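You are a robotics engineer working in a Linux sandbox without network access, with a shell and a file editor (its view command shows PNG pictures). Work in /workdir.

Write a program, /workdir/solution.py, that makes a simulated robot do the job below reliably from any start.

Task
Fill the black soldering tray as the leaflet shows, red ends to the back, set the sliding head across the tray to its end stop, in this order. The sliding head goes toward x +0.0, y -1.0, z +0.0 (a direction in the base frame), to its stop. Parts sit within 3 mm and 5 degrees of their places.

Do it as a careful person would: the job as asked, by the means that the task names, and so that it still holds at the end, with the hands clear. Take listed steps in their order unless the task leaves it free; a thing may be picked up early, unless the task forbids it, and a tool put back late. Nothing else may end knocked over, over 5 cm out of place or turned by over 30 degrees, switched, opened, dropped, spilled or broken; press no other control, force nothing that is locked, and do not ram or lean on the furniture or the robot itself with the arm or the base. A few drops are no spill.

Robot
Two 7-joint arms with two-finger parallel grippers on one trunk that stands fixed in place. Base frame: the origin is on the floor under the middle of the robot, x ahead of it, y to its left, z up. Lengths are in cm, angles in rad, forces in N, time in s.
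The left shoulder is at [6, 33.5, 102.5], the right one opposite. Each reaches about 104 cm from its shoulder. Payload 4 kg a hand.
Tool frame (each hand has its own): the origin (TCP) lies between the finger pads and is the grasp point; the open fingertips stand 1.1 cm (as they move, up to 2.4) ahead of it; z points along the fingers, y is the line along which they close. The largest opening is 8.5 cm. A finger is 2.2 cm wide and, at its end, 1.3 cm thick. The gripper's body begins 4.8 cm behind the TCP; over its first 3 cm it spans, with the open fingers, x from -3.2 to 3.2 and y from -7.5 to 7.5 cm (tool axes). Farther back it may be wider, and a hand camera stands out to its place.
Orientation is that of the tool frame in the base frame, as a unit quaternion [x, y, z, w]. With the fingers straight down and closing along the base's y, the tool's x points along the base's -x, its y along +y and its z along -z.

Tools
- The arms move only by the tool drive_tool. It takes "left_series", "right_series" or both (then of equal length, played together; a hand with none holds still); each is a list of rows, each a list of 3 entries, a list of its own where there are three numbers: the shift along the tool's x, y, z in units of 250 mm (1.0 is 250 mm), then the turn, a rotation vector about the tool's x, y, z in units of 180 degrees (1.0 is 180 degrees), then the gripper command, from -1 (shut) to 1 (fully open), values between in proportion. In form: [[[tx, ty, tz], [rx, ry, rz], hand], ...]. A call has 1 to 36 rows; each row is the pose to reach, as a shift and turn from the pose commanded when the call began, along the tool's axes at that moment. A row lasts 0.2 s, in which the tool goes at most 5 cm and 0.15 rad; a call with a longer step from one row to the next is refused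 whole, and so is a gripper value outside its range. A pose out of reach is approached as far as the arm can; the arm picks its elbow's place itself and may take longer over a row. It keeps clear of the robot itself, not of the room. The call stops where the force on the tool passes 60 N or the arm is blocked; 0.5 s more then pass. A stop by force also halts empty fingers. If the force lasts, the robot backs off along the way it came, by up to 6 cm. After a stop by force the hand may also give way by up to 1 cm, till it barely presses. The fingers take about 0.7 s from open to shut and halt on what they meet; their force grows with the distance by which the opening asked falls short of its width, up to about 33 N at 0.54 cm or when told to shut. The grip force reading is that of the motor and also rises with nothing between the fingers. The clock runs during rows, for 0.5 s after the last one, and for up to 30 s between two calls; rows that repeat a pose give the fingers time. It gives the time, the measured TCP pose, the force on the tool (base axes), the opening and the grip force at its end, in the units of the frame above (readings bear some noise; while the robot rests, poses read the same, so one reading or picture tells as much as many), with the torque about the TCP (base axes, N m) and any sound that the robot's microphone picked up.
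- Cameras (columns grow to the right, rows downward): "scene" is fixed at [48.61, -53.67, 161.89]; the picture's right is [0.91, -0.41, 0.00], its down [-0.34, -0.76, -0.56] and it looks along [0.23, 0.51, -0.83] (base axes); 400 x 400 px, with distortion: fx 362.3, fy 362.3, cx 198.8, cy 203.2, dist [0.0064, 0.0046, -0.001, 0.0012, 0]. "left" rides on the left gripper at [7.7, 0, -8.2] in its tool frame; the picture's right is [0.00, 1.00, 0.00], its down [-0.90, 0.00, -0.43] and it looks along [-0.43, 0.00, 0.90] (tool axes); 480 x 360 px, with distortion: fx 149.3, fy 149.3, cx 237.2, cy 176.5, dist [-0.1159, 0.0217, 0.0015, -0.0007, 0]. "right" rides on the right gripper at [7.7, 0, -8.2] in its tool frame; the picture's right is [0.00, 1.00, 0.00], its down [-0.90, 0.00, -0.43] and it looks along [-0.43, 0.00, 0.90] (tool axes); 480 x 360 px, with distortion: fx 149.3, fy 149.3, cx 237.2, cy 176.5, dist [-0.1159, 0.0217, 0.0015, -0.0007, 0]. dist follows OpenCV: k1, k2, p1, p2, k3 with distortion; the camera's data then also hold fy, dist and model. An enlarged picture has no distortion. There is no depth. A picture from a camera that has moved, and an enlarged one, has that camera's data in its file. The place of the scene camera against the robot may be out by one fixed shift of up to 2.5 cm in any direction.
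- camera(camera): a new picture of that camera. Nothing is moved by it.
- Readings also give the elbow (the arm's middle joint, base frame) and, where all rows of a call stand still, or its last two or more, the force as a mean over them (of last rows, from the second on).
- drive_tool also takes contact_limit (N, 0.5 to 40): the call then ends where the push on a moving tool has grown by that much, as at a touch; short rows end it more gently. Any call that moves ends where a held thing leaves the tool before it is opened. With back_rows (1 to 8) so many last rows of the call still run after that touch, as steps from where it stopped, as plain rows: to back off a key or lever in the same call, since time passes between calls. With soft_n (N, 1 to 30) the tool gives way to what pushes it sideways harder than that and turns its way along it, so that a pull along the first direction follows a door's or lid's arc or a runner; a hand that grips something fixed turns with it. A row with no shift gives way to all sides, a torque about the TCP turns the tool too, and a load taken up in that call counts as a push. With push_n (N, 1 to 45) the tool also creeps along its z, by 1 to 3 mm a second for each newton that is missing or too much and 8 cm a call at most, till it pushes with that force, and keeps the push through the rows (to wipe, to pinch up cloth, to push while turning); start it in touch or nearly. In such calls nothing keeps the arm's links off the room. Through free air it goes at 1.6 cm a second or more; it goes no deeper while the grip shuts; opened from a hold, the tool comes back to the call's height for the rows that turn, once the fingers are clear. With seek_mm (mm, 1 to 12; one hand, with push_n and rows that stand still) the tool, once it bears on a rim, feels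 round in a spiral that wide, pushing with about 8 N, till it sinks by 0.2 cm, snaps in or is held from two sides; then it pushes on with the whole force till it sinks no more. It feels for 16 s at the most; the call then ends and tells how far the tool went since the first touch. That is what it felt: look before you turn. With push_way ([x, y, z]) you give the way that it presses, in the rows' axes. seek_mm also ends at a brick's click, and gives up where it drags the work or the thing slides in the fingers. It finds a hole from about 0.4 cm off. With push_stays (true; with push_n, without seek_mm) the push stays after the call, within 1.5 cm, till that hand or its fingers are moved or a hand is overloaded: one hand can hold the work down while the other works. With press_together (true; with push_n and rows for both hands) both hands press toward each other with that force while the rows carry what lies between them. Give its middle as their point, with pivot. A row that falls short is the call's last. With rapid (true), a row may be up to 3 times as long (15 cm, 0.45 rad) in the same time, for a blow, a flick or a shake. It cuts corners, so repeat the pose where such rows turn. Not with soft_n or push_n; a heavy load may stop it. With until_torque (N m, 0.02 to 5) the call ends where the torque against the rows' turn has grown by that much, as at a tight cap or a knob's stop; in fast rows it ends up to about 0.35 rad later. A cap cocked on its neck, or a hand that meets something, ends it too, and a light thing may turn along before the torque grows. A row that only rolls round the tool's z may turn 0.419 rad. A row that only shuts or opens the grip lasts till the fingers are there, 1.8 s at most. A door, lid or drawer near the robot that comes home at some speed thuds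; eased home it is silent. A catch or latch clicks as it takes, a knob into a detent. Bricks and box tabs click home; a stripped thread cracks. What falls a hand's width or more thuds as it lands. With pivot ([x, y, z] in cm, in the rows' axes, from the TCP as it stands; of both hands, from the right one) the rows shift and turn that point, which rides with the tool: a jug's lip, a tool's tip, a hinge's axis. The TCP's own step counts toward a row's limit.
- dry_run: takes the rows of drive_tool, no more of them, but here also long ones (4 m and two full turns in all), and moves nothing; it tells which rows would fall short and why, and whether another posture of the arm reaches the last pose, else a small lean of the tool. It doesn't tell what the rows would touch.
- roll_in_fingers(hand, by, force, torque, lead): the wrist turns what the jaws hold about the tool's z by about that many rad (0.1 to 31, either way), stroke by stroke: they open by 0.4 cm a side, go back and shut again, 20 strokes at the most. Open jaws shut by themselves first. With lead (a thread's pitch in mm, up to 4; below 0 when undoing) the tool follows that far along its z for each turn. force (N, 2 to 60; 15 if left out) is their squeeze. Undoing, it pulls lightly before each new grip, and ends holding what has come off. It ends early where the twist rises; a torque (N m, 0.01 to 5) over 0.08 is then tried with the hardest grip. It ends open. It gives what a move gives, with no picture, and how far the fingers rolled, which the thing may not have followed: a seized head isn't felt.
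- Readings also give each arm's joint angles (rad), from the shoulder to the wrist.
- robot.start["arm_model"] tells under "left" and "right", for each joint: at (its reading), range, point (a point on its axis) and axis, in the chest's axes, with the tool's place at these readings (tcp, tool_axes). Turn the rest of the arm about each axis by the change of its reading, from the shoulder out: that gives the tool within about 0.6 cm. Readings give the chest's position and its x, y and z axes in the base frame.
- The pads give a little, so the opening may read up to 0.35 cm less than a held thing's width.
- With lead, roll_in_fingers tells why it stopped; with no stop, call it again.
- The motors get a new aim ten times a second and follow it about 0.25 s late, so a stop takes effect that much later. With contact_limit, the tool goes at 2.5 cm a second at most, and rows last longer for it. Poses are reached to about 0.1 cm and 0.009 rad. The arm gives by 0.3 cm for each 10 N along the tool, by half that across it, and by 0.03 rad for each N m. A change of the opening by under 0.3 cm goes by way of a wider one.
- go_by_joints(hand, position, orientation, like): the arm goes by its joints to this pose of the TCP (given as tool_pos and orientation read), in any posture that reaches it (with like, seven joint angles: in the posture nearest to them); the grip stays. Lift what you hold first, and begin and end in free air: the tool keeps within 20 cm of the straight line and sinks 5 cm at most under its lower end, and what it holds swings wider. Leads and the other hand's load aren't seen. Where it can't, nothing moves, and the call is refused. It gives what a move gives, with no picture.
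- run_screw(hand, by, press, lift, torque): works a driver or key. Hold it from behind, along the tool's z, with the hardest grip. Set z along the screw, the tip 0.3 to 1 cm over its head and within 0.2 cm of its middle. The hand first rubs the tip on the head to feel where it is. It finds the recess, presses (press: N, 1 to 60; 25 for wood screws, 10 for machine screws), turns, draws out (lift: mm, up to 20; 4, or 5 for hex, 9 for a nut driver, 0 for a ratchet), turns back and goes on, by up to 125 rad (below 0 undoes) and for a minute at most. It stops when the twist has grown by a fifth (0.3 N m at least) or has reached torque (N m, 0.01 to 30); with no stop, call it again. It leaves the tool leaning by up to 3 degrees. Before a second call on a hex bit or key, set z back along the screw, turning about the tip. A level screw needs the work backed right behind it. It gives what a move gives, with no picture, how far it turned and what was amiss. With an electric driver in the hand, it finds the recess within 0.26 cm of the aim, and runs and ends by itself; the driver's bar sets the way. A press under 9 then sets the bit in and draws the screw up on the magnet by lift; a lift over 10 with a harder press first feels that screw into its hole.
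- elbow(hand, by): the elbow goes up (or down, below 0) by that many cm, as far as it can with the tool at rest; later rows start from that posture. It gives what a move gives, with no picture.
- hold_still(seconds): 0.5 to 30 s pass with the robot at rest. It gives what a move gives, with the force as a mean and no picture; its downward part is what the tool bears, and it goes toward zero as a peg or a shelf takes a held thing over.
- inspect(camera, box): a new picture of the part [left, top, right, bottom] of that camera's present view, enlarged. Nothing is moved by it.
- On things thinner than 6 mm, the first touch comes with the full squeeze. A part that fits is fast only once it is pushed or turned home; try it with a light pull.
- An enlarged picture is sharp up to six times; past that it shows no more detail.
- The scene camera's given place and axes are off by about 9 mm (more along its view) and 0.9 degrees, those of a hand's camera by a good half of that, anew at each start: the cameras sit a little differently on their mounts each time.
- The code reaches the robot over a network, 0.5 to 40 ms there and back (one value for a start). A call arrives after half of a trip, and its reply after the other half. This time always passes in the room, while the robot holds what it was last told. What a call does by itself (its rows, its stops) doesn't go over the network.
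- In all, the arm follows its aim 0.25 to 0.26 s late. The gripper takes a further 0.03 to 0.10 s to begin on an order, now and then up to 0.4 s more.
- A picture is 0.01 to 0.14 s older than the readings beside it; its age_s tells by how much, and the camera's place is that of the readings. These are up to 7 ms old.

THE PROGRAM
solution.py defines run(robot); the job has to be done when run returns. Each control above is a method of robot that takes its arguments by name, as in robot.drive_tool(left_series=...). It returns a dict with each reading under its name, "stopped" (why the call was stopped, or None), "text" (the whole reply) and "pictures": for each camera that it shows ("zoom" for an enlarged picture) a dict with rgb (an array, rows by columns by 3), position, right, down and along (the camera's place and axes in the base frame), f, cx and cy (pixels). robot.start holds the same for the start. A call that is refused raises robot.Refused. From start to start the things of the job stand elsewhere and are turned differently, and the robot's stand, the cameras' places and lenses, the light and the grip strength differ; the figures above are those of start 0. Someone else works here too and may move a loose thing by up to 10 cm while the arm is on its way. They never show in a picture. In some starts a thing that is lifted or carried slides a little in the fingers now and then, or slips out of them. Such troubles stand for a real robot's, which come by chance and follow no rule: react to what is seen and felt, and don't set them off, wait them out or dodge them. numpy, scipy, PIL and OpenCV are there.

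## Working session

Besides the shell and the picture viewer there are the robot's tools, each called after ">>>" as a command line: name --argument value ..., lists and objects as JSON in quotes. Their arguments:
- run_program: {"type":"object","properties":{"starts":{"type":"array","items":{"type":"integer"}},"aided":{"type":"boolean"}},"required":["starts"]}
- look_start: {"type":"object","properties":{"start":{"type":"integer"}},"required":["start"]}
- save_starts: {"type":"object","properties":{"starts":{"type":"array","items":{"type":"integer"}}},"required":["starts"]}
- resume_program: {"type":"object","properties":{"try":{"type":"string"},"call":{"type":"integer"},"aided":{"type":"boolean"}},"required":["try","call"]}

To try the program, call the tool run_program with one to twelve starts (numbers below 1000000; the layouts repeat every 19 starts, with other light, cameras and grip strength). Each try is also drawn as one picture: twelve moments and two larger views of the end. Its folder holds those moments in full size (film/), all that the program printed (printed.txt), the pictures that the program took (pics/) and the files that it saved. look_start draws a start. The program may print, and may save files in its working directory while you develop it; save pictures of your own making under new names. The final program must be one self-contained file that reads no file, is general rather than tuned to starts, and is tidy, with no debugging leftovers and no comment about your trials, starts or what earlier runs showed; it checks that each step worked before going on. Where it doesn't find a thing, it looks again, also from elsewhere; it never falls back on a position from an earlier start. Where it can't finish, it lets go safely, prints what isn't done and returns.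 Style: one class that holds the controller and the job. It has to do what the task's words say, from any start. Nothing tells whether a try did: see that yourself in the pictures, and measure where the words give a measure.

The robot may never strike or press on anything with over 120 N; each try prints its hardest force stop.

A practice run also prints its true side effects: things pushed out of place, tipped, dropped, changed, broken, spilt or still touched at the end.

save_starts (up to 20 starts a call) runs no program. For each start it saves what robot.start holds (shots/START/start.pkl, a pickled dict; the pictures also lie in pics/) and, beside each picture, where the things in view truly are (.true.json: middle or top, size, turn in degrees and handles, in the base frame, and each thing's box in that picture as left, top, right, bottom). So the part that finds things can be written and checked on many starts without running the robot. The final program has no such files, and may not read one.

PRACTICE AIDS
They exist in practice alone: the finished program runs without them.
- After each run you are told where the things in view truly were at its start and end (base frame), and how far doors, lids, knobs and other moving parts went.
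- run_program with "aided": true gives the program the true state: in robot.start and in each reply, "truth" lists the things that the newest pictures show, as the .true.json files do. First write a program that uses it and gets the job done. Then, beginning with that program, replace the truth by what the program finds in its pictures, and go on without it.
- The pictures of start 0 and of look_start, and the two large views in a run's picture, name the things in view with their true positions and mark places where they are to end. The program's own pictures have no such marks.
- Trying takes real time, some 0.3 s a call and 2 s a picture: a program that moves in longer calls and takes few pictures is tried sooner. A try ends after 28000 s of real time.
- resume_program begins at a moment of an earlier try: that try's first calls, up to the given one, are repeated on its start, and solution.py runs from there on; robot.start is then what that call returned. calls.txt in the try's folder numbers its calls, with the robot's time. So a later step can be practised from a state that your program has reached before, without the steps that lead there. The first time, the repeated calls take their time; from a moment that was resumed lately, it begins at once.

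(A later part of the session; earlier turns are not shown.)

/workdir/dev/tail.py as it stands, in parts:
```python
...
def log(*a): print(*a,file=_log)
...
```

>>> run_program --starts '[21,22,23,24]' --aided true

```text
start 21: the program ran to its end; ended at 231 s after 104 calls; force stops 0; side effects: st panel3 is still touched; picture: runs/047_start21/film.png
truly, at the start (base frame, cm): red-ended solar panel middle [57.7, 30.0, 75.5], turned 177.0 degrees; red-ended solar panel middle [57.3, 23.3, 75.5], turned 179.0 degrees; red-ended solar panel middle [56.9, 16.6, 75.5], turned -2.0 degrees; red-ended solar panel middle [56.6, 9.9, 75.5], turned 176.0 degrees; red-ended solar panel middle [56.2, 3.2, 75.5], turned -4.0 degrees; red-ended solar panel middle [55.8, -3.5, 75.5], turned 177.0 degrees; red-ended solar panel middle [55.4, -10.2, 75.5], turned 175.0 degrees; red-ended solar panel middle [55.0, -16.8, 75.5], turned -3.0 degrees; copper link middle [66.0, 29.7, 74.7], turned 7.0 degrees; copper link middle [89.3, 23.2, 74.7], turned -11.0 degrees; copper link middle [93.0, 19.5, 74.7], turned -8.0 degrees; hold-down bar middle [71.8, -29.1, 74.6], turned 5.0 degrees; hold-down bar middle [64.3, -37.8, 74.6], turned -4.0 degrees; sliding head middle [76.1, 21.0, 85.6], slid to 0.0 (shut 0.0, open 41.0); long panel board middle [56.4, 6.6, 74.7], turned -93.0 degrees; red test lead middle [59.5, 47.8, 74.3]
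truly, at the end (base frame, cm): red-ended solar panel middle [57.7, 30.0, 75.5], turned 177.0 degrees; red-ended solar panel middle [57.3, 23.3, 75.5], turned 179.0 degrees; red-ended solar panel middle [56.9, 16.6, 75.5], turned -2.0 degrees; red-ended solar panel middle [67.5, 6.2, 81.0], turned 144.0 degrees; red-ended solar panel middle [56.2, 3.2, 75.5], turned -4.0 degrees; red-ended solar panel middle [68.0, -20.3, 74.7], turned 95.0 degrees; red-ended solar panel middle [55.4, -10.2, 75.5], turned 175.0 degrees; red-ended solar panel middle [55.0, -16.8, 75.5], turned -3.0 degrees; copper link middle [66.0, 29.7, 74.7], turned 7.0 degrees; copper link middle [73.4, 36.1, 74.7], turned 27.0 degrees; copper link middle [89.3, 23.2, 74.7], turned -11.0 degrees; copper link middle [93.0, 19.5, 74.7], turned -8.0 degrees; hold-down bar middle [71.8, -29.1, 74.6], turned 5.0 degrees; hold-down bar middle [64.3, -37.8, 74.6], turned -4.0 degrees; sliding head middle [76.1, 21.0, 85.6], slid to 0.0 (shut 0.0, open 41.0); long panel board middle [56.4, 6.6, 74.7], turned -93.0 degrees
truly, parts that move: sliding head slides from 0 (shut) to 410 (open) mm: 0 at the start, 0 to 0 on the way, 0 at the end
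NOT DONE a panel would not go into its place

start 22: the program ran to its end; ended at 1067 s after 446 calls; force stops 1, the hardest at 69 N; side effects: none; picture: runs/047_start22/film.png
truly, at the start (base frame, cm): red-ended solar panel middle [54.2, 28.4, 75.5], turned -178.0 degrees; red-ended solar panel middle [54.4, 21.7, 75.5], turned -176.0 degrees; red-ended solar panel middle [54.7, 15.0, 75.5], turned 3.0 degrees; red-ended solar panel middle [54.9, 8.3, 75.5], turned -179.0 degrees; red-ended solar panel middle [55.2, 1.6, 75.5], turned 1.0 degrees; red-ended solar panel middle [55.4, -5.1, 75.5], turned -178.0 degrees; red-ended solar panel middle [55.6, -11.8, 75.5], turned -180.0 degrees; red-ended solar panel middle [55.9, -18.5, 75.5], turned 2.0 degrees; copper link middle [72.2, 36.9, 74.7], turned -15.0 degrees; copper link middle [63.2, 32.2, 74.7], turned -3.0 degrees; copper link middle [76.0, 31.1, 74.7], turned -32.0 degrees; copper link middle [81.2, 34.5, 74.7], turned -29.0 degrees; hold-down bar middle [74.5, -31.5, 74.6], turned -1.0 degrees; hold-down bar middle [70.3, -38.1, 74.6], turned -13.0 degrees; sliding head middle [76.1, 21.0, 85.6], slid to 0.0 (shut 0.0, open 41.0); red test lead middle [59.5, 47.8, 74.3]
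truly, at the end (base frame, cm): red-ended solar panel middle [73.6, 7.3, 76.1], turned 180.0 degrees; red-ended solar panel middle [67.4, -11.3, 76.1], turned 180.0 degrees; red-ended solar panel middle [67.3, -5.1, 76.1], turned -180.0 degrees; red-ended solar panel middle [67.3, 1.0, 76.1], turned 180.0 degrees; red-ended solar panel middle [73.7, -11.3, 76.1], turned -180.0 degrees; red-ended solar panel middle [67.4, 7.3, 76.1], turned 180.0 degrees; red-ended solar panel middle [73.7, 1.1, 76.1], turned 180.0 degrees; red-ended solar panel middle [73.6, -5.0, 76.1], turned 180.0 degrees; copper link middle [72.2, 36.9, 74.7], turned -15.0 degrees; copper link middle [63.2, 32.2, 74.7], turned -3.0 degrees; copper link middle [76.0, 31.1, 74.7], turned -32.0 degrees; copper link middle [81.2, 34.5, 74.7], turned -29.0 degrees; hold-down bar middle [74.5, -31.5, 74.6], turned -1.0 degrees; hold-down bar middle [70.3, -38.1, 74.6], turned -13.0 degrees; sliding head middle [76.1, 21.0, 85.6], slid to 0.0 (shut 0.0, open 41.0); long panel board middle [55.0, 5.0, 74.7], turned -88.0 degrees
truly, parts that move: sliding head slides from 0 (shut) to 410 (open) mm: 0 at the start, 0 to 0 on the way, 0 at the end
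ok

start 23: the program ran to its end; ended at 607 s after 239 calls; force stops 0; side effects: st panel4 is still touched; picture: runs/047_start23/film.png
truly, at the start (base frame, cm): red-ended solar panel middle [54.5, 27.0, 75.5], turned -178.0 degrees; red-ended solar panel middle [54.7, 20.3, 75.5], turned -176.0 degrees; red-ended solar panel middle [54.9, 13.6, 75.5], turned 3.0 degrees; red-ended solar panel middle [55.1, 6.9, 75.5], turned -179.0 degrees; red-ended solar panel middle [55.3, 0.2, 75.5], turned 1.0 degrees; red-ended solar panel middle [55.5, -6.5, 75.5], turned -178.0 degrees; red-ended solar panel middle [55.7, -13.2, 75.5], turned 180.0 degrees; red-ended solar panel middle [56.0, -19.9, 75.5], turned 2.0 degrees; copper link middle [66.4, 29.6, 74.7], turned 8.0 degrees; copper link middle [61.3, 33.0, 74.7], turned 11.0 degrees; copper link middle [85.9, 31.7, 74.7], turned -33.0 degrees; copper link middle [90.4, 29.6, 74.7], turned 17.0 degrees; hold-down bar middle [68.9, -28.8, 74.6], turned 6.0 degrees; hold-down bar middle [72.7, -39.9, 74.6], turned -6.0 degrees; sliding head middle [76.1, 21.0, 85.6], slid to 0.0 (shut 0.0, open 41.0); red test lead middle [59.5, 47.8, 74.3]
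truly, at the end (base frame, cm): red-ended solar panel middle [73.7, 1.1, 76.1], turned -180.0 degrees; red-ended solar panel middle [73.7, 7.3, 76.1], turned -180.0 degrees; red-ended solar panel middle [54.9, 13.6, 75.5], turned 3.0 degrees; red-ended solar panel middle [63.7, 34.5, 74.2], turned 149.0 degrees; red-ended solar panel middle [46.1, -34.9, 103.1], turned -180.0 degrees; red-ended solar panel middle [66.7, -20.6, 74.7], turned 137.0 degrees; red-ended solar panel middle [55.7, -13.2, 75.5], turned 180.0 degrees; red-ended solar panel middle [61.7, -23.2, 74.7], turned 7.0 degrees; copper link middle [66.4, 29.6, 74.7], turned 8.0 degrees; copper link middle [61.3, 32.9, 74.7], turned 9.0 degrees; copper link middle [85.9, 31.7, 74.7], turned -33.0 degrees; copper link middle [90.4, 29.6, 74.7], turned 17.0 degrees; hold-down bar middle [68.9, -28.8, 74.6], turned 6.0 degrees; hold-down bar middle [72.7, -39.9, 74.6], turned -6.0 degrees; sliding head middle [76.1, 21.0, 85.6], slid to 0.0 (shut 0.0, open 41.0); red test lead middle [59.5, 47.8, 74.3]
truly, parts that move: sliding head slides from 0 (shut) to 410 (open) mm: 0 at the start, 0 to 0 on the way, 0 at the end
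NOT DONE a panel would not go into its place

start 24: the program ran to its end; ended at 245 s after 96 calls; force stops 0; side effects: st panel3 is still touched; picture: runs/047_start24/film.png
truly, at the start (base frame, cm): red-ended solar panel middle [55.7, 26.0, 75.5], turned 178.0 degrees; red-ended solar panel middle [55.5, 19.3, 75.5], turned -180.0 degrees; red-ended solar panel middle [55.4, 12.6, 75.5], turned -1.0 degrees; red-ended solar panel middle [55.2, 5.9, 75.5], turned 177.0 degrees; red-ended solar panel middle [55.0, -0.8, 75.5], turned -3.0 degrees; red-ended solar panel middle [54.8, -7.5, 75.5], turned 178.0 degrees; red-ended solar panel middle [54.6, -14.2, 75.5], turned 176.0 degrees; red-ended solar panel middle [54.5, -20.9, 75.5], turned -2.0 degrees; copper link middle [60.2, 34.5, 74.7], turned -30.0 degrees; copper link middle [68.8, 35.4, 74.7], turned 24.0 degrees; copper link middle [75.8, 32.4, 74.7], turned 21.0 degrees; copper link middle [85.2, 34.6, 74.7], turned -12.0 degrees; hold-down bar middle [71.3, -29.2, 74.6], turned 5.0 degrees; hold-down bar middle [73.0, -35.1, 74.6], turned 1.0 degrees; sliding head middle [76.1, 21.0, 85.6], slid to 0.0 (shut 0.0, open 41.0); long panel board middle [55.1, 2.5, 74.7], turned -92.0 degrees
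truly, at the end (base frame, cm): red-ended solar panel middle [55.7, 26.0, 75.5], turned 178.0 degrees; red-ended solar panel middle [55.5, 19.3, 75.5], turned -180.0 degrees; red-ended solar panel middle [55.4, 12.6, 75.5], turned -1.0 degrees; red-ended solar panel middle [67.1, 1.8, 80.9], turned -121.0 degrees; red-ended solar panel middle [55.0, -0.8, 75.5], turned -3.0 degrees; red-ended solar panel middle [68.7, -8.1, 76.8], turned 88.0 degrees; red-ended solar panel middle [54.6, -14.2, 75.5], turned 176.0 degrees; red-ended solar panel middle [54.5, -20.9, 75.5], turned -2.0 degrees; copper link middle [60.2, 34.5, 74.7], turned -30.0 degrees; copper link middle [68.8, 35.4, 74.7], turned 24.0 degrees; copper link middle [75.8, 32.4, 74.7], turned 21.0 degrees; copper link middle [85.2, 34.6, 74.7], turned -12.0 degrees; hold-down bar middle [71.3, -29.2, 74.6], turned 5.0 degrees; hold-down bar middle [73.0, -35.1, 74.6], turned 1.0 degrees; sliding head middle [76.1, 21.0, 85.6], slid to 0.0 (shut 0.0, open 41.0); long panel board middle [55.1, 2.5, 74.7], turned -92.0 degrees
truly, parts that move: sliding head slides from 0 (shut) to 410 (open) mm: 0 at the start, 0 to 0 on the way, 0 at the end
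NOT DONE a panel would not go into its place
```

```bash
cd /workdir; for r in runs/047_*; do echo == $r; grep -E '^# (FILL|PLAN|CHAOS|MISHAP|INSERT|ASIDE|TRUTH|STOCK)|REFUSED' $r/log.txt | sed -E 's/([0-9]\.[0-9])[0-9]+/\1/g; s/  */ /g; s/\[ /[/g' | cut -c1-330 | uniq -c | sed 's/^ *1 //' | awk '/STOCK/{print;next} /TRUTH/{f=1} f{print substr($0,1,130)}' | head -32; done
```

```text
== runs/047_start21
# STOCK [('bar', [71.8, -29.1, 74.5], 0), ('bar', [64.4, -38.0, 74.5], 0), ('link', [73.3, 36.0, 74.7], 0), ('link', [65.9, 29.6, 74.6], 0), ('link', [93.0, 19.7, 74.7], 0), ('link', [89.4, 23.4, 74.7], 0), ('panel', [57.3, 23.1, 75.3], 0), ('panel', [56.9, 16.4, 75.4], 0), ('panel', [56.5, 9.7, 75.4], 1), ('panel', [56.1, 3.1, 
# TRUTH [([67.5, 6.2, 76.7], 180), ([68.0, -20.3, 74.7], 180)]
# FILL 0 panel call 87 t 175.3
# PLAN left panel [67.9 6.3 76.1] cost 32.9 room 0.1 att [-24. 17. -125.] 5.8 7.0 [0.0 -0.0 4.2 ]
     20 # MISHAP there is no free place on the bench
== runs/047_start22
# STOCK [('bar', [74.0, -31.6, 74.4], 0), ('bar', [70.1, -38.2, 74.5], 0), ('link', [81.1, 34.6, 74.6], 0), ('link', [76.0, 31.1, 74.7], 0), ('link', [72.2, 36.9, 74.7], 0), ('link', [63.2, 32.2, 74.6], 0), ('panel', [55.5, -11.7, 75.4], 0), ('panel', [55.3, -5.1, 75.4], 0), ('panel', [55.1, 1.6, 75.4], 0), ('panel', [54.8, 8.3,
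# TRUTH [([74.3, -9.0, 77.9], 79)]
# FILL 0 panel call 81 t 167.0
# PLAN left panel [54.3 21.7 75.5] cost 2.6 room 0.9 att [1. -10. 4.] 3.6 4.8 [0.0 -0.0 4.2 ]
# INSERT panel wobble 0.0 left 2.8
# INSERT panel wobble 0.1 left 2.5
      2 # INSERT panel wobble 0.1 left 2.6
# ASIDE [54.8 8.2 76.2] tilt 0.4 att [-0. -9. 1.]
# PLAN left panel [54.2 28.4 75.4] cost 2.2 room 0.9 att [0. -10. 2.] 3.6 4.8 [0.0 -0.0 4.2 ]
# INSERT panel wobble 0.0 left 0.0
# FILL 1 panel call 188 t 346.1
# PLAN right panel [55.6 -11.4 75.9] cost 3.1 room 0.8 att [1. -10. 0.] 3.6 4.8 [-0.7 -0.1 4.1]
# INSERT panel wobble 0.0 left 0.0
# FILL 2 panel call 202 t 377.9
# PLAN right panel [55.8 -17.8 76.1] cost 3.2 room 0.9 att [1. 10. 183.] 3.6 4.8 [-0.0 -0.1 4.1]
# PLAN right panel [55.9 -18.3 75.6] cost 3.2 room 0.9 att [1. 10. 182.] 3.6 4.8 [0.0 -0.0 4.1]
# INSERT panel wobble 0.0 left 2.0
# INSERT panel wobble 0.1 left 0.0
# FILL 3 panel call 225 t 441.8
# PLAN right panel [55.0 1.6 75.4 ] cost 5.1 room 0.7 att [-0. 5. 181.] 3.6 4.8 [-0.0 0.0 4.2 ]
# PLAN right panel [50.2 1.5 74.8] cost 3.4 room 0.9 att [-0. -19. 1.] 3.6 4.8 [-1.0 0.0 4.0]
# PLAN right panel [55.0 1.5 75.5 ] cost 4.3 room 0.8 att [-1. 5. 181.] 3.6 4.8 [-0.0 0.0 4.2 ]
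# PLAN right panel [50.0 1.5 75.2] cost 2.5 room 0.9 att [-0. -16. 1.] 3.6 4.8 [-0.4 0.0 4.1]
# PLAN right panel [55.0 1.5 75.4] cost 4.2 room 0.8 att [0. 5. 181.] 3.6 4.8 [0.0 -0.0 4.2 ]
# PLAN right panel [50.2 1.5 74.8] cost 2.9 room 0.9 att [1. -29. 1.] 3.6 4.8 [-1.0 -0.0 4.0]
# PLAN right panel [55.0 1.5 75.5] cost 4.1 room 0.8 att [1. 4. 180.] 3.6 4.8 [-0.0 -0.0 4.1]
# INSERT panel wobble 0.0 left 1.3
# INSERT panel wobble 0.1 left 1.1
      2 # INSERT panel wobble 0.1 left 1.4
# ASIDE [55.6 -11.7 76.4] tilt 0.9 att [0. -12. 0.]
# PLAN right panel [75.1 -11.1 76.4] cost 31.0 room 0.1 att [-17. -34. -28.] 3.6 4.8 [-0.7 1.3 3.8]
# ASIDE [69.4 -42.9 76.8] tilt 99.9 att [-50. 0. 90.]
== runs/047_start23
# STOCK [('bar', [72.7, -39.9, 74.5], 0), ('bar', [68.9, -28.7, 74.5], 0), ('link', [66.4, 29.8, 74.5], 0), ('link', [90.3, 29.8, 74.7], 0), ('link', [85.9, 31.8, 74.6], 0), ('link', [61.3, 32.9, 74.5], 0), ('panel', [55.8, -13.1, 75.5], 0), ('panel', [55.3, 0.2, 75.5], 0), ('panel', [55.6, -6.5, 75.4], 0), ('panel', [54.9, 13.7
# TRUTH [([68.8, 4.7, 76.4], 135), ([66.7, -20.6, 74.7], 180)]
# FILL 0 panel call 77 t 166.4
# PLAN left panel [69.2 4.5 75.7] cost 25.3 room 0.4 att [-22. 1. -90.] 5.8 7.0 [1.6 1.4 3.5]
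# PLAN left panel [68.7 4.6 76.3] cost 22.9 room 0.8 att [-4. -0. 91.] 5.8 7.0 [-0.0 0.2 4.1 ]
# ASIDE [64.5 36.0 75.7] tilt 80.0 att [43. -25. 60.]
# PLAN left panel [54.5 20.3 75.5] cost 2.5 room 0.9 att [1. -10. 4.] 3.6 4.8 [0.0 -0.0 4.2 ]
# INSERT panel wobble 0.0 left 0.0
# FILL 1 panel call 152 t 338.8
# PLAN left panel [54.3 27.0 75.3] cost 2.7 room 0.8 att [0. -10. 2.] 3.6 4.8 [0.0 -0.0 4.2 ]
# INSERT panel wobble 0.0 left 0.0
# FILL 2 panel call 165 t 368.9
# PLAN right panel [56.3 -12.0 76.8] cost 3.3 room 0.8 att [3. -6. -1.] 3.6 4.8 [-0.0 -0.2 4.1]
# PLAN right panel [56.0 -19.8 75.3 ] cost 3.2 room 0.9 att [-0. 10. 182.] 3.6 4.8 [-0.0 -0.0 4.2 ]
REFUSED go_by_joints it found no way there; nothing moved
# MISHAP the robot refused a call (it found no way there; nothing moved)
REFUSED go_by_joints it found no way there; nothing moved
# MISHAP the robot refused a call (it found no way there; nothing moved)
REFUSED go_by_joints it found no way there; nothing moved
# MISHAP the robot refused a call (it found no way there; nothing moved)
REFUSED go_by_joints it found no way there; nothing moved
# MISHAP the robot refused a call (it found no way there; nothing moved)
REFUSED go_by_joints it found no way there; nothing moved
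# MISHAP the robot refused a call (it found no way there; nothing moved)
REFUSED go_by_joints it found no way there; nothing moved
# MISHAP the robot refused a call (it found no way there; nothing moved)
REFUSED go_by_joints it found no way there; nothing moved
# MISHAP the robot refused a call (it found no way there; nothing moved)
REFUSED go_by_joints it found no way there; nothing moved
# MISHAP the robot refused a call (it found no way there; nothing moved)
REFUSED go_by_joints it found no way there; nothing moved
# MISHAP the robot refused a call (it found no way there; nothing moved)
== runs/047_start24
# STOCK [('bar', [71.1, -35.2, 77.4], 2), ('bar', [71.1, -29.2, 74.5], 0), ('link', [85.1, 34.7, 74.7], 0), ('link', [75.8, 32.5, 74.7], 0), ('link', [68.8, 35.4, 74.7], 0), ('link', [60.1, 34.5, 74.6], 0), ('panel', [55.8, 25.9, 75.5], 0), ('panel', [55.6, 19.2, 75.5], 0), ('panel', [55.4, 12.6, 75.5], 1), ('panel', [55.2, 5.9,
# TRUTH [([67.0, 1.7, 76.8], 180), ([68.7, -8.1, 76.8], 159)]
# FILL 0 panel call 74 t 154.0
# PLAN left panel [68.9 -8.3 76.4 ] cost 28.1 room 0.6 att [-1. -56. -2.] 5.8 7.0 [-1.4 -0.0 3.9]
# MISHAP a panel is not where it was
# PLAN left panel [67.0 1.6 76.6] cost 29.2 room 0.4 att [-26. -43. -31.] 5.8 7.0 [0.0 -0.0 4.2 ]
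     19 # MISHAP there is no free place on the bench
```

```bash
cd /workdir; grep -nE "look [0-9]+ sight|# sight|# resight|# PLAN|truth|stopped|force" runs/047_start22/log.txt | sed -n '/FILL/,$p;1,200p' | sed -E 's/([0-9]\.[0-9][0-9])[0-9]+/\1/g; s/  */ /g; s/\[ /[/g' | cut -c1-170 | awk -F: '$1>380 && $1<560' | head -60; grep -n "69\|passed" runs/047_start22/log.txt | grep -i "stop\|pass" | cut -c1-300
```

```text
381: [232] look 87 sight right [50.2 1.5 74.8] r=5.8
382: truth panel [55.0, 1.6, 75.5] 1.0 0
383:# sight 0.61 [-0.03 -0.05 0.22 -0.01 0.06 0.00]
384:# resight 1.0 [4.86 -0.04 -0.50 0.38 0.00 3.11]
386:# PLAN right panel [55.04 1.55 75.52 ] cost 4.31 room 0.82 att [-1. 5. 181.] 3.6 4.8 [-0.03 0.05 4.2 ]
389: [235] look 88 sight right [55. 1.6 75.5] r=5.8
390: truth panel [55.0, 1.6, 75.5] 1.0 0
391:# sight 0.72 [-0.00 -0.04 0.03 -0.00 0.00 -0. ]
392:# resight 0.72 [-0.00 -0.04 0.03 -0.00 0.00 -0. ]
393:# resight 0.80 [4.95 -0.05 -0.24 0.14 0.01 3.13]
395:# PLAN right panel [50.09 1.54 75.24] cost 2.54 room 0.9 att [-0. -16. 1.] 3.6 4.8 [-0.42 0.02 4.17]
398: [238] look 89 sight right [50.1 1.5 75.2] r=5.8
399: truth panel [55.0, 1.6, 75.5] 1.0 0
400:# sight 0.60 [-0.04 -0.06 0.35 -0.01 0.16 0.00]
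401:# resight 0.98 [4.92 -0.05 -0.24 0.16 -0.01 3.13]
403:# PLAN right panel [55.01 1.54 75.49] cost 4.28 room 0.82 att [0. 5. 181.] 3.6 4.8 [0.02 -0.01 4.2 ]
406: [241] look 90 sight right [55. 1.5 75.5] r=5.8
407: truth panel [55.0, 1.6, 75.5] 1.0 0
408:# sight 0.76 [-0.08 -0.07 0.05 0. 0.00 0.00]
409:# resight 0.76 [-0.08 -0.07 0.05 0. 0.00 0.00]
410:# resight 0.81 [4.76 -0.05 -0.65 -0.39 -0.00 -3.11]
412:# PLAN right panel [50.24 1.55 74.86] cost 2.94 room 0.9 att [1. -29. 1.] 3.6 4.8 [-1.01 -0.03 4.07]
415: [244] look 91 sight right [50.2 1.6 74.9] r=5.8
416: truth panel [55.0, 1.6, 75.5] 1.0 0
417:# sight 0.54 [-0.08 -0.03 0.08 -0.01 0.03 -0.00]
418:# resight 1.0 [4.81 -0.05 -0.52 0.35 -0.00 3.11]
420:# PLAN right panel [55.04 1.56 75.52] cost 4.19 room 0.83 att [1. 4. 180.] 3.6 4.8 [-0.08 -0.04 4.19]
423: [247] look 92 sight right [55. 1.6 75.5] r=5.8
424: truth panel [55.0, 1.6, 75.5] 1.0 0
425:# sight 0.74 [-0.11 -0.03 0.07 0.00 0.00 0.00]
426:# resight 0.76 [-0.01 -0.04 -0.06 -0.00 -0.13 0.00]
427:# resight 0.76 [-0.01 -0.04 -0.06 -0.00 -0.13 0.00]
437: truth panel [73.8, -11.2, 79.5] -180.0 7
442: truth panel [73.6, -11.4, 79.5] 180.0 1
445: [257] t=622.7 drive r n=20 p=[73.57, -11.3, 78.87] F=[-0.8, 0.2, 0.2] w=3.59 g=23.9 q=[0.4, 1.1, 0.2, 1.0, -0.1, 0.9, -0.3] {'contact_limit': 5, 'soft_n': 30} stoppe
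446: [258] t=624.2 drive r n=13 p=[73.55, -11.3, 78.87] F=[-0.6, -0.6, 1.2] w=3.59 g=23.4 q=[0.4, 1.1, 0.2, 1.0, -0.1, 0.9, -0.3] {'contact_limit': 5, 'soft_n': 30} stopp
451: truth panel [73.6, -11.2, 79.3] 180.0 1
454: [262] t=630.5 drive r n=25 p=[73.57, -11.38, 78.79] F=[-0.8, 0.6, 0.5] w=3.59 g=24.2 q=[0.4, 1.1, 0.2, 1.0, -0.1, 0.9, -0.3] {'contact_limit': 8, 'soft_n': 30} stopp
455: [263] t=633.2 drive r n=17 p=[73.6, -11.34, 78.78] F=[1.0, -0.3, 1.3] w=3.59 g=24.0 q=[0.4, 1.1, 0.2, 1.0, -0.1, 0.9, -0.3] {'contact_limit': 8, 'soft_n': 30} stoppe
460: truth panel [73.7, -11.2, 79.4] 180.0 1
463: [267] t=639.2 drive r n=25 p=[73.36, -11.36, 78.83] F=[-0.6, 0.5, 0.4] w=3.59 g=24.3 q=[0.4, 1.1, 0.2, 1.0, -0.1, 0.9, -0.3] {'contact_limit': 8, 'soft_n': 30} stopp
464: [268] t=641.0 drive r n=17 p=[73.71, -11.25, 78.84] F=[0.1, 0.2, 1.3] w=3.59 g=23.9 q=[0.4, 1.1, 0.2, 0.9, -0.1, 0.9, -0.3] {'contact_limit': 8, 'soft_n': 30} stoppe
465: [269] t=643.3 drive r n=16 p=[73.6, -11.31, 78.93] F=[0.3, -0.5, 0.3] w=3.59 g=24.3 q=[0.4, 1.1, 0.2, 1.0, -0.1, 0.9, -0.3] {'contact_limit': 8, 'soft_n': 30} stoppe
470: truth panel [73.7, -11.3, 79.4] 180.0 1
473: [273] t=649.3 drive r n=25 p=[73.66, -11.32, 78.93] F=[0.5, -0.9, 1.3] w=3.59 g=23.8 q=[0.4, 1.1, 0.2, 1.0, -0.1, 0.9, -0.3] {'contact_limit': 8, 'soft_n': 30} stopp
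474: [274] t=651.4 drive r n=18 p=[73.64, -11.3, 78.93] F=[0.0, 0.3, 0.2] w=3.59 g=23.7 q=[0.4, 1.1, 0.2, 1.0, -0.1, 0.9, -0.3] {'contact_limit': 8, 'soft_n': 30} stopped
498:# PLAN right panel [75.11 -11.14 76.47] cost 31.08 room 0.16 att [-17. -34. -28.] 3.6 4.8 [-0.77 1.37 3.89]
501: [292] look 106 sight right [75.1 -11.1 76.5] r=5.8
502: truth panel [75.2, -11.2, 76.6] -28.0 172
503:# sight 0.95 [-0.09 -0.04 -0.03 -0.01 -0.01 -0.00]
511: [297] t=716.0 drive r n=27 p=[69.53, -41.05, 77.8] F=[-0.2, -0.5, 0.5] w=3.6 g=23.5 q=[0.3, 1.2, 0.3, 0.9, 0.6, 1.3, 1.0] {'contact_limit': 3, 'soft_n': 30} stopped 
512: [298] t=717.3 drive r n=8 p=[69.5, -41.03, 77.79] F=[-0.2, 0.0, 0.7] w=3.6 g=23.5 q=[0.3, 1.2, 0.3, 1.0, 0.6, 1.3, 1.0] {'contact_limit': 3, 'soft_n': 30} stopped in
545:# PLAN right panel [55.69 -11.88 75.33] cost 2.11 room 0.9 att [0. 0. 180.] 3.6 4.8 [0.01 -0.00 4.2 ]
549: [325] look 122 sight right [55.7 -11.9 75.3] r=5.8
550: truth panel [55.7, -11.8, 75.5] -180.0 0
551:# sight 1.0 [-0.01 0.13 0.24 0.00 0.00 0.00]
465:  [269] t=643.3 drive r n=16 p=[73.6, -11.31, 78.93] F=[0.3, -0.5, 0.3] w=3.59 g=24.3 q=[0.4, 1.1, 0.2, 1.0, -0.1, 0.9, -0.3] {'contact_limit': 8, 'soft_n': 30} stopped in row 9 (right hand): the force on the tool changed by as much as was asked; the commanded 
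511:  [297] t=716.0 drive r n=27 p=[69.53, -41.05, 77.8] F=[-0.2, -0.5, 0.5] w=3.6 g=23.5 q=[0.3, 1.2, 0.3, 0.9, 0.6, 1.3, 1.0] {'contact_limit': 3, 'soft_n': 30} stopped in row 22 (right hand): the force on the tool changed by as much as was asked; the commanded
512:  [298] t=717.3 drive r n=8 p=[69.5, -41.03, 77.79] F=[-0.2, 0.0, 0.7] w=3.6 g=23.5 q=[0.3, 1.2, 0.3, 1.0, 0.6, 1.3, 1.0] {'contact_limit': 3, 'soft_n': 30} stopped in row 4 (right hand): the force on the tool changed by as much as was asked; the commanded 
607:  [353] t=852.7 drive r n=8 p=[69.38, -45.7, 81.41] F=[-2.3, 0.1, 1.8] w=4.78 g=0.0 q=[-0.6, 1.4, -0.7, 0.4, -0.1, 1.7, 2.0] {'contact_limit': 12, 'soft_n': 30} stopped in row 4 (right hand): the force on the tool changed by as much as was asked; the commanded 
608:  [354] t=853.9 drive r n=7 p=[69.49, -45.82, 81.59] F=[0.5, 1.0, 0.0] w=4.78 g=0.1 q=[-0.6, 1.5, -0.7, 0.4, -0.1, 1.7, 2.0] {'contact_limit': 12, 'soft_n': 30} stopped in row 3 (right hand): the force on the tool changed by as much as was asked; the commanded 
611:  [357] t=869.2 drive r n=28 p=[69.78, -45.82, 82.05] F=[-1.6, 5.2, 1.8] w=4.78 g=0.0 q=[-0.6, 1.3, -0.4, 0.6, -0.4, 1.5, 2.1]  stopped in row 28 (right hand): the force on the tool passed its limit at 69 N (the readings are fro
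612:     TEXT stopped in row 28 (right hand): the force on the tool passed its limit at 69 N (the readings are from after the stop); the commanded pose is now the measured one
629:  [367] t=920.7 drive r n=27 p=[69.48, -40.67, 77.57] F=[0.2, -0.4, 1.4] w=3.62 g=23.3 q=[0.4, 1.3, 0.4, 1.0, 0.5, 1.2, 1.1] {'contact_limit': 3, 'soft_n': 30} stopped in row 23 (right hand): the force on the tool changed by as much as was asked; the commanded
630:  [368] t=921.8 drive r n=8 p=[69.48, -40.66, 77.56] F=[0.7, 0.0, -0.1] w=3.62 g=24.0 q=[0.4, 1.3, 0.4, 1.0, 0.5, 1.2, 1.1] {'contact_limit': 3, 'soft_n': 30} stopped in row 4 (right hand): the force on the tool changed by as much as was asked; the commanded 
```

```bash
cd /workdir; grep -n -B14 -m1 "REFUSED" runs/047_start23/log.txt | cut -c1-260; echo; grep -E "drive r|go_by r" runs/047_start23/log.txt | cut -c1-150 | sed -E 's/F=\[[^]]*\]//' | head -36
```

```text
274-  [170] t=405.1 drive r n=36 p=[56.33, -19.84, 81.42] F=[0.3, -0.6, -0.6] w=4.86 g=0.1 q=[0.8, 1.1, 1.1, 1.4, 2.2, -1.4, 0.4]  
275-  [171] t=406.4 drive r n=4 p=[56.33, -19.85, 81.22] F=[0.1, -0.7, 0.2] w=4.86 g=0.0 q=[0.8, 1.1, 1.1, 1.4, 2.2, -1.4, 0.4]  
276-  [172] look 76 sight right [ 56.1 -19.9  75.3] r=5.8
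277-   truth panel [56.0, -19.9, 75.5] 2.0 0
278-# sight 1.0 [ 0.06  -0.023  0.116 -0.002 -0.002  0.005]
279-# room now 1.105 stretch 57.578
280-  [173] t=410.6 drive r n=18 p=[56.34, -19.87, 77.17] F=[0.0, -0.8, 1.0] w=4.86 g=0.0 q=[0.7, 1.1, 1.1, 1.4, 2.2, -1.4, 0.5] {'contact_limit': 4, 'soft_n': 30} 
281-# approach left 0.003
282-  [174] t=412.1 drive r n=1 p=[56.34, -19.87, 77.17] F=[-0.1, -0.3, 0.5] w=3.58 g=23.5 q=[0.7, 1.1, 1.1, 1.4, 2.2, -1.4, 0.5]  
283-  [175] t=414.4 drive r n=9 p=[56.39, -19.74, 81.45] F=[0.2, 0.2, -0.5] w=3.58 g=23.5 q=[0.7, 1.1, 1.1, 1.4, 2.2, -1.4, 0.4] {'contact_limit': 12, 'soft_n': 30} 
284-  [176] t=422.6 drive r n=36 p=[60.94, -5.46, 81.84] F=[-0.3, -0.5, 0.1] w=3.58 g=23.8 q=[1.1, 1.3, 1.5, 1.4, 1.8, -1.4, -2.8]  
285-  [177] t=425.1 drive r n=10 p=[71.0, -4.98, 81.67] F=[-0.5, 0.0, 1.0] w=3.58 g=23.8 q=[0.8, 1.4, 1.7, 0.9, 1.6, -1.6, -3.1]  
286-     TEXT right hand out of reach, approached as far as the arm can: row 8 (row 8: joint 7 at its end (1 is at the shoulder); short by 1.1 cm and 0.0 rad)
287-  [178] t=429.4 drive r n=17 p=[45.88, -35.08, 105.09] F=[0.5, 0.6, 0.1] w=3.58 g=23.4 q=[0.9, 0.9, 2.1, 1.8, 2.2, -1.7, -2.0]  
288:REFUSED go_by_joints it found no way there; nothing moved

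  [2] t=16.7 go_by r n=0 p=[46.0, -35.1, 105.03]  w=8.51 g=0.0 q=[-0.1, 0.1, -0.0, 1.7, -0.0, 1.1, 0.1]  
  [3] t=18.6 drive r n=7 p=[61.97, -38.04, 104.0]  w=8.51 g=0.1 q=[-0.1, 0.3, 0.0, 1.6, -0.1, 0.7, 0.2]  
  [5] t=22.2 drive r n=12 p=[52.11, -7.75, 103.95]  w=8.51 g=0.0 q=[0.7, 0.3, 0.0, 1.6, 0.3, 0.9, -0.8]  
  [7] t=25.5 drive r n=8 p=[64.12, -5.06, 87.16]  w=8.51 g=0.0 q=[0.5, 0.8, 0.0, 1.4, 0.3, 0.7, -0.7]  
  [9] t=31.5 drive r n=25 p=[69.17, -4.0, 87.1]  w=8.51 g=0.0 q=[0.0, 1.1, -0.7, 0.8, 0.3, 1.2, 1.1]  
  [11] t=36.6 drive r n=21 p=[64.05, -4.04, 87.25]  w=8.51 g=0.0 q=[0.2, 1.1, -0.8, 0.7, 0.6, 1.5, 2.3]  
  [13] t=44.6 drive r n=35 p=[62.19, -8.0, 85.2]  w=8.51 g=0.1 q=[0.3, 0.7, -0.2, 1.8, 0.2, 0.2, -0.0]  
  [15] t=48.4 drive r n=14 p=[45.94, -35.11, 105.02]  w=8.51 g=0.1 q=[-0.2, 0.1, -0.2, 1.7, 0.0, 1.1, 0.0]  
  [27] t=79.9 drive r n=8 p=[65.46, -34.01, 97.56]  w=8.51 g=0.1 q=[-0.1, 0.5, -0.2, 1.5, 0.1, 0.8, -0.1]  
  [31] t=84.8 drive r n=8 p=[45.78, -35.24, 105.0]  w=8.51 g=0.0 q=[-0.2, 0.1, -0.2, 1.7, 0.0, 1.1, 0.0]  
  [70] t=144.9 drive r n=1 p=[45.82, -35.22, 104.98]  w=4.85 g=0.0 q=[-0.2, 0.1, -0.2, 1.7, 0.0, 1.1, 0.0]  
  [71] t=148.7 drive r n=14 p=[54.85, -6.44, 81.16]  w=4.85 g=0.2 q=[1.4, 1.0, 1.0, 2.2, 0.2, -0.4, -1.2]  
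  [73] t=153.0 drive r n=18 p=[54.51, -6.53, 76.88]  w=4.79 g=0.1 q=[1.4, 1.2, 0.9, 2.2, 0.1, -0.5, -1.2] {'contact_limit': 4, 'so
  [74] t=153.9 drive r n=1 p=[54.53, -6.52, 76.92]  w=3.6 g=24.1 q=[1.4, 1.2, 0.9, 2.2, 0.1, -0.5, -1.2]  
  [75] t=156.2 drive r n=9 p=[54.55, -6.47, 81.23]  w=3.6 g=24.0 q=[1.4, 1.0, 0.9, 2.2, 0.2, -0.4, -1.2] {'contact_limit': 12, 'soft
  [76] t=166.4 drive r n=36 p=[68.08, -21.41, 80.55]  w=0.0 g=19.4 q=[1.2, 1.5, 1.4, 1.5, 2.4, -0.8, -1.0]  stopped in row 36 (rig
  [78] t=174.2 drive r n=36 p=[46.06, -35.01, 105.09]  w=0.0 g=19.0 q=[0.9, 0.9, 2.1, 1.8, 2.2, -1.7, -2.1]  
  [86] t=187.7 drive r n=10 p=[51.61, -11.81, 92.64]  w=8.5 g=0.0 q=[1.4, 1.2, 1.9, 1.9, 1.8, -1.4, -2.6]  
  [90] t=198.4 drive r n=10 p=[45.88, -35.14, 105.11]  w=8.5 g=0.1 q=[1.0, 0.8, 2.0, 1.8, 2.3, -1.6, -2.1]  
  [133] t=306.1 drive r n=13 p=[65.33, -10.08, 92.89]  w=8.5 g=0.1 q=[1.1, 1.2, 1.7, 1.4, 1.8, -1.4, -2.8]  
  [139] t=315.1 drive r n=13 p=[45.86, -35.11, 104.93]  w=8.5 g=0.0 q=[1.0, 0.8, 2.0, 1.8, 2.3, -1.6, -2.1]  
  [167] t=383.3 drive r n=1 p=[45.87, -35.11, 104.94]  w=4.86 g=0.2 q=[1.0, 0.8, 2.0, 1.8, 2.3, -1.6, -2.1]  
  [168] t=386.6 drive r n=13 p=[55.88, -12.43, 83.0]  w=4.86 g=0.1 q=[1.1, 1.3, 1.6, 1.6, 1.8, -1.5, -2.6]  
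  [170] t=405.1 drive r n=36 p=[56.33, -19.84, 81.42]  w=4.86 g=0.1 q=[0.8, 1.1, 1.1, 1.4, 2.2, -1.4, 0.4]  
  [171] t=406.4 drive r n=4 p=[56.33, -19.85, 81.22]  w=4.86 g=0.0 q=[0.8, 1.1, 1.1, 1.4, 2.2, -1.4, 0.4]  
  [173] t=410.6 drive r n=18 p=[56.34, -19.87, 77.17]  w=4.86 g=0.0 q=[0.7, 1.1, 1.1, 1.4, 2.2, -1.4, 0.5] {'contact_limit': 4, 'sof
  [174] t=412.1 drive r n=1 p=[56.34, -19.87, 77.17]  w=3.58 g=23.5 q=[0.7, 1.1, 1.1, 1.4, 2.2, -1.4, 0.5]  
  [175] t=414.4 drive r n=9 p=[56.39, -19.74, 81.45]  w=3.58 g=23.5 q=[0.7, 1.1, 1.1, 1.4, 2.2, -1.4, 0.4] {'contact_limit': 12, 'so
  [176] t=422.6 drive r n=36 p=[60.94, -5.46, 81.84]  w=3.58 g=23.8 q=[1.1, 1.3, 1.5, 1.4, 1.8, -1.4, -2.8]  
  [177] t=425.1 drive r n=10 p=[71.0, -4.98, 81.67]  w=3.58 g=23.8 q=[0.8, 1.4, 1.7, 0.9, 1.6, -1.6, -3.1]  
  [178] t=429.4 drive r n=17 p=[45.88, -35.08, 105.09]  w=3.58 g=23.4 q=[0.9, 0.9, 2.1, 1.8, 2.2, -1.7, -2.0]  
  [179] t=433.4 drive r n=17 p=[72.17, -6.25, 82.94]  w=3.58 g=23.4 q=[0.8, 1.4, 1.6, 0.9, 1.6, -1.6, -3.1]  
  [180] t=437.4 drive r n=16 p=[45.95, -34.96, 105.13]  w=3.58 g=23.8 q=[0.9, 0.9, 2.1, 1.8, 2.2, -1.7, -2.1]  
  [181] t=441.5 drive r n=17 p=[72.13, -6.2, 82.69]  w=3.58 g=24.2 q=[0.8, 1.4, 1.7, 0.9, 1.6, -1.6, -3.1]  
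  [182] t=445.5 drive r n=16 p=[46.16, -35.06, 105.19]  w=3.58 g=23.8 q=[0.9, 0.9, 2.0, 1.8, 2.2, -1.7, -2.1]  
  [183] t=449.4 drive r n=17 p=[72.27, -6.12, 82.95]  w=3.58 g=23.6 q=[0.8, 1.4, 1.6, 0.9, 1.7, -1.5, -3.1]  
```

```bash
cd /workdir; sed -n 585,613p runs/047_start22/log.txt | cut -c1-200 | sed -E 's/([0-9]\.[0-9][0-9])[0-9]+/\1/g'; ls runs/047_start22/film; python3 - <<'E'
import re,glob,numpy as np
for pat in ('043','044','045','047'):
    Q=[eval(m) for f in glob.glob(f'/workdir/runs/{pat}_*/log.txt') for m in re.findall(r'q=(\[[^\]]*\])',open(f).read())]
    Q=np.array(Q); print(pat,len(Q),np.abs(Q).max(0),Q[:,5].min(),(abs(Q[:,4])>1.5).sum(),(abs(Q[:,2])>1.6).sum())
E
```

```text
  [341] t=815.3 drive r n=18 p=[55.04, 8.43, 77.54] F=[-0.3, 0.2, 0.3] w=4.77 g=0.1 q=[0.5, 1.2, -0.6, 0.9, 0.5, 1.3, 2.2] {'contact_limit': 4, 'soft_n': 30} 
# approach left 0.00
  [342] t=816.7 drive r n=1 p=[55.08, 8.43, 77.57] F=[-0.1, 0.1, -1.4] w=3.62 g=24.2 q=[0.5, 1.2, -0.6, 0.9, 0.5, 1.3, 2.2]  
  [343] t=819.0 drive r n=9 p=[55.21, 8.38, 81.71] F=[0.0, -0.2, -0.5] w=3.62 g=23.9 q=[0.5, 1.1, -0.6, 0.8, 0.5, 1.4, 2.2] {'contact_limit': 12, 'soft_n': 30} 
  [344] t=821.5 drive r n=9 p=[67.49, -11.36, 82.09] F=[-0.5, -0.4, -0.1] w=3.62 g=23.7 q=[0.1, 1.2, -0.6, 0.7, 0.5, 1.4, 2.6]  
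  [345] t=822.4 drive r n=2 p=[67.51, -11.33, 81.32] F=[-0.7, 1.1, 0.4] w=3.62 g=23.8 q=[0.1, 1.2, -0.6, 0.7, 0.5, 1.4, 2.6] {'contact_limit': 4, 'soft_n': 30} 
  [346] look 127 look_at_slot right [ 67.4 -11.3  78.4] r=5.6
   truth panel [67.3, -11.3, 79.4] 179.0 0
# local tray 1.0 [ 0.01  0.06  0.13  0.    -0.     0.00]
# hold 1.0 [ 0.00  0.02   0.00  0.00 -0.00 -0.00] [-0.01   0.02   1.96]
  [347] t=827.1 drive r n=20 p=[67.57, -11.28, 77.98] F=[0.0, 0.6, 1.4] w=3.62 g=23.3 q=[0.1, 1.2, -0.6, 0.8, 0.5, 1.4, 2.6] {'contact_limit': 5, 'soft_n': 30} 
# INSERT panel wobble 0.0 left -0.00
  [348] t=828.0 drive r n=1 p=[67.72, -11.25, 77.9] F=[0.4, 0.9, 0.5] w=4.06 g=0.1 q=[0.1, 1.2, -0.6, 0.8, 0.5, 1.4, 2.6]  
  [349] t=830.2 drive r n=8 p=[67.57, -11.17, 81.74] F=[0.7, 0.0, -0.8] w=4.13 g=0.1 q=[0.2, 1.2, -0.6, 0.7, 0.5, 1.4, 2.6] {'contact_limit': 12, 'soft_n': 30} 
  [350] look 128 look_at_slot right [ 67.4 -11.3  75. ] r=5.6
   truth panel [67.4, -11.3, 76.1] 180.0 0
# local tray 1.0 [-0.02 -0.01  0.05  0.    -0.     0.00]
# SEATED panel 0.98 0.06 [-0.00  0.03  0.03 -0.00  0.00 -0.00]
# FILL 5 panel call 350 t 830.2
# PLAN right panel [ 69.21 -45.93  74.02] cost 25.94 room 0.9 att [50. -3. 87.] 3.6 4.8 [-0.03 -0.02  4.2  ]
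  [351] t=845.0 drive r n=1 p=[67.49, -11.23, 81.68] F=[0.1, -0.4, 0.4] w=4.78 g=0.1 q=[0.2, 1.2, -0.6, 0.7, 0.5, 1.4, 2.6]  
  [352] t=851.4 drive r n=29 p=[69.65, -45.94, 81.24] F=[-3.0, 21.0, 13.4] w=4.78 g=0.0 q=[-0.6, 1.4, -0.7, 0.4, -0.1, 1.6, 2.0]  
  [353] t=852.7 drive r n=8 p=[69.38, -45.7, 81.41] F=[-2.3, 0.1, 1.8] w=4.78 g=0.0 q=[-0.6, 1.4, -0.7, 0.4, -0.1, 1.7, 2.0] {'contact_limit': 12, 'soft_n': 30} stopped in row 4 (right hand): the forc
  [354] t=853.9 drive r n=7 p=[69.49, -45.82, 81.59] F=[0.5, 1.0, 0.0] w=4.78 g=0.1 q=[-0.6, 1.5, -0.7, 0.4, -0.1, 1.7, 2.0] {'contact_limit': 12, 'soft_n': 30} stopped in row 3 (right hand): the forc
  [355] t=857.1 drive r n=13 p=[45.93, -34.86, 105.01] F=[-0.4, 0.0, 0.0] w=4.78 g=0.1 q=[-1.1, 0.6, -0.9, 1.6, -0.3, 1.4, 1.9]  
  [356] t=863.1 go_by r n=0 p=[46.14, -35.05, 105.03] F=[-0.6, 0.0, 0.2] w=4.78 g=0.0 q=[-0.1, 0.1, -0.1, 1.7, -0.0, 1.1, 0.1]  
  [357] t=869.2 drive r n=28 p=[69.78, -45.82, 82.05] F=[-1.6, 5.2, 1.8] w=4.78 g=0.0 q=[-0.6, 1.3, -0.4, 0.6, -0.4, 1.5, 2.1]  stopped in row 28 (right hand): the force on the tool passed its limit a
     TEXT stopped in row 28 (right hand): the force on the tool passed its limit at 69 N (the readings are from after the stop); the commanded pose is now the measured one
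# MISHAP the arm did not get through
00_0s.png
01_44s.png
02_73s.png
03_110s.png
04_164s.png
05_208s.png
06_305s.png
07_388s.png
08_591s.png
09_819s.png
10_915s.png
11_1067s.png
043 2488 [1.  1.5 1.1 2.  0.8 1.9 3. ] -0.1 0 0
044 2493 [1.3 1.5 1.3 2.3 1.  1.9 3. ] -0.8 0 0
045 3111 [1.6 1.5 2.2 2.4 3.  2.  3.1] -2.0 13 2
047 543 [1.6 1.5 2.2 2.2 2.4 1.8 3.1] -1.8 116 60
```

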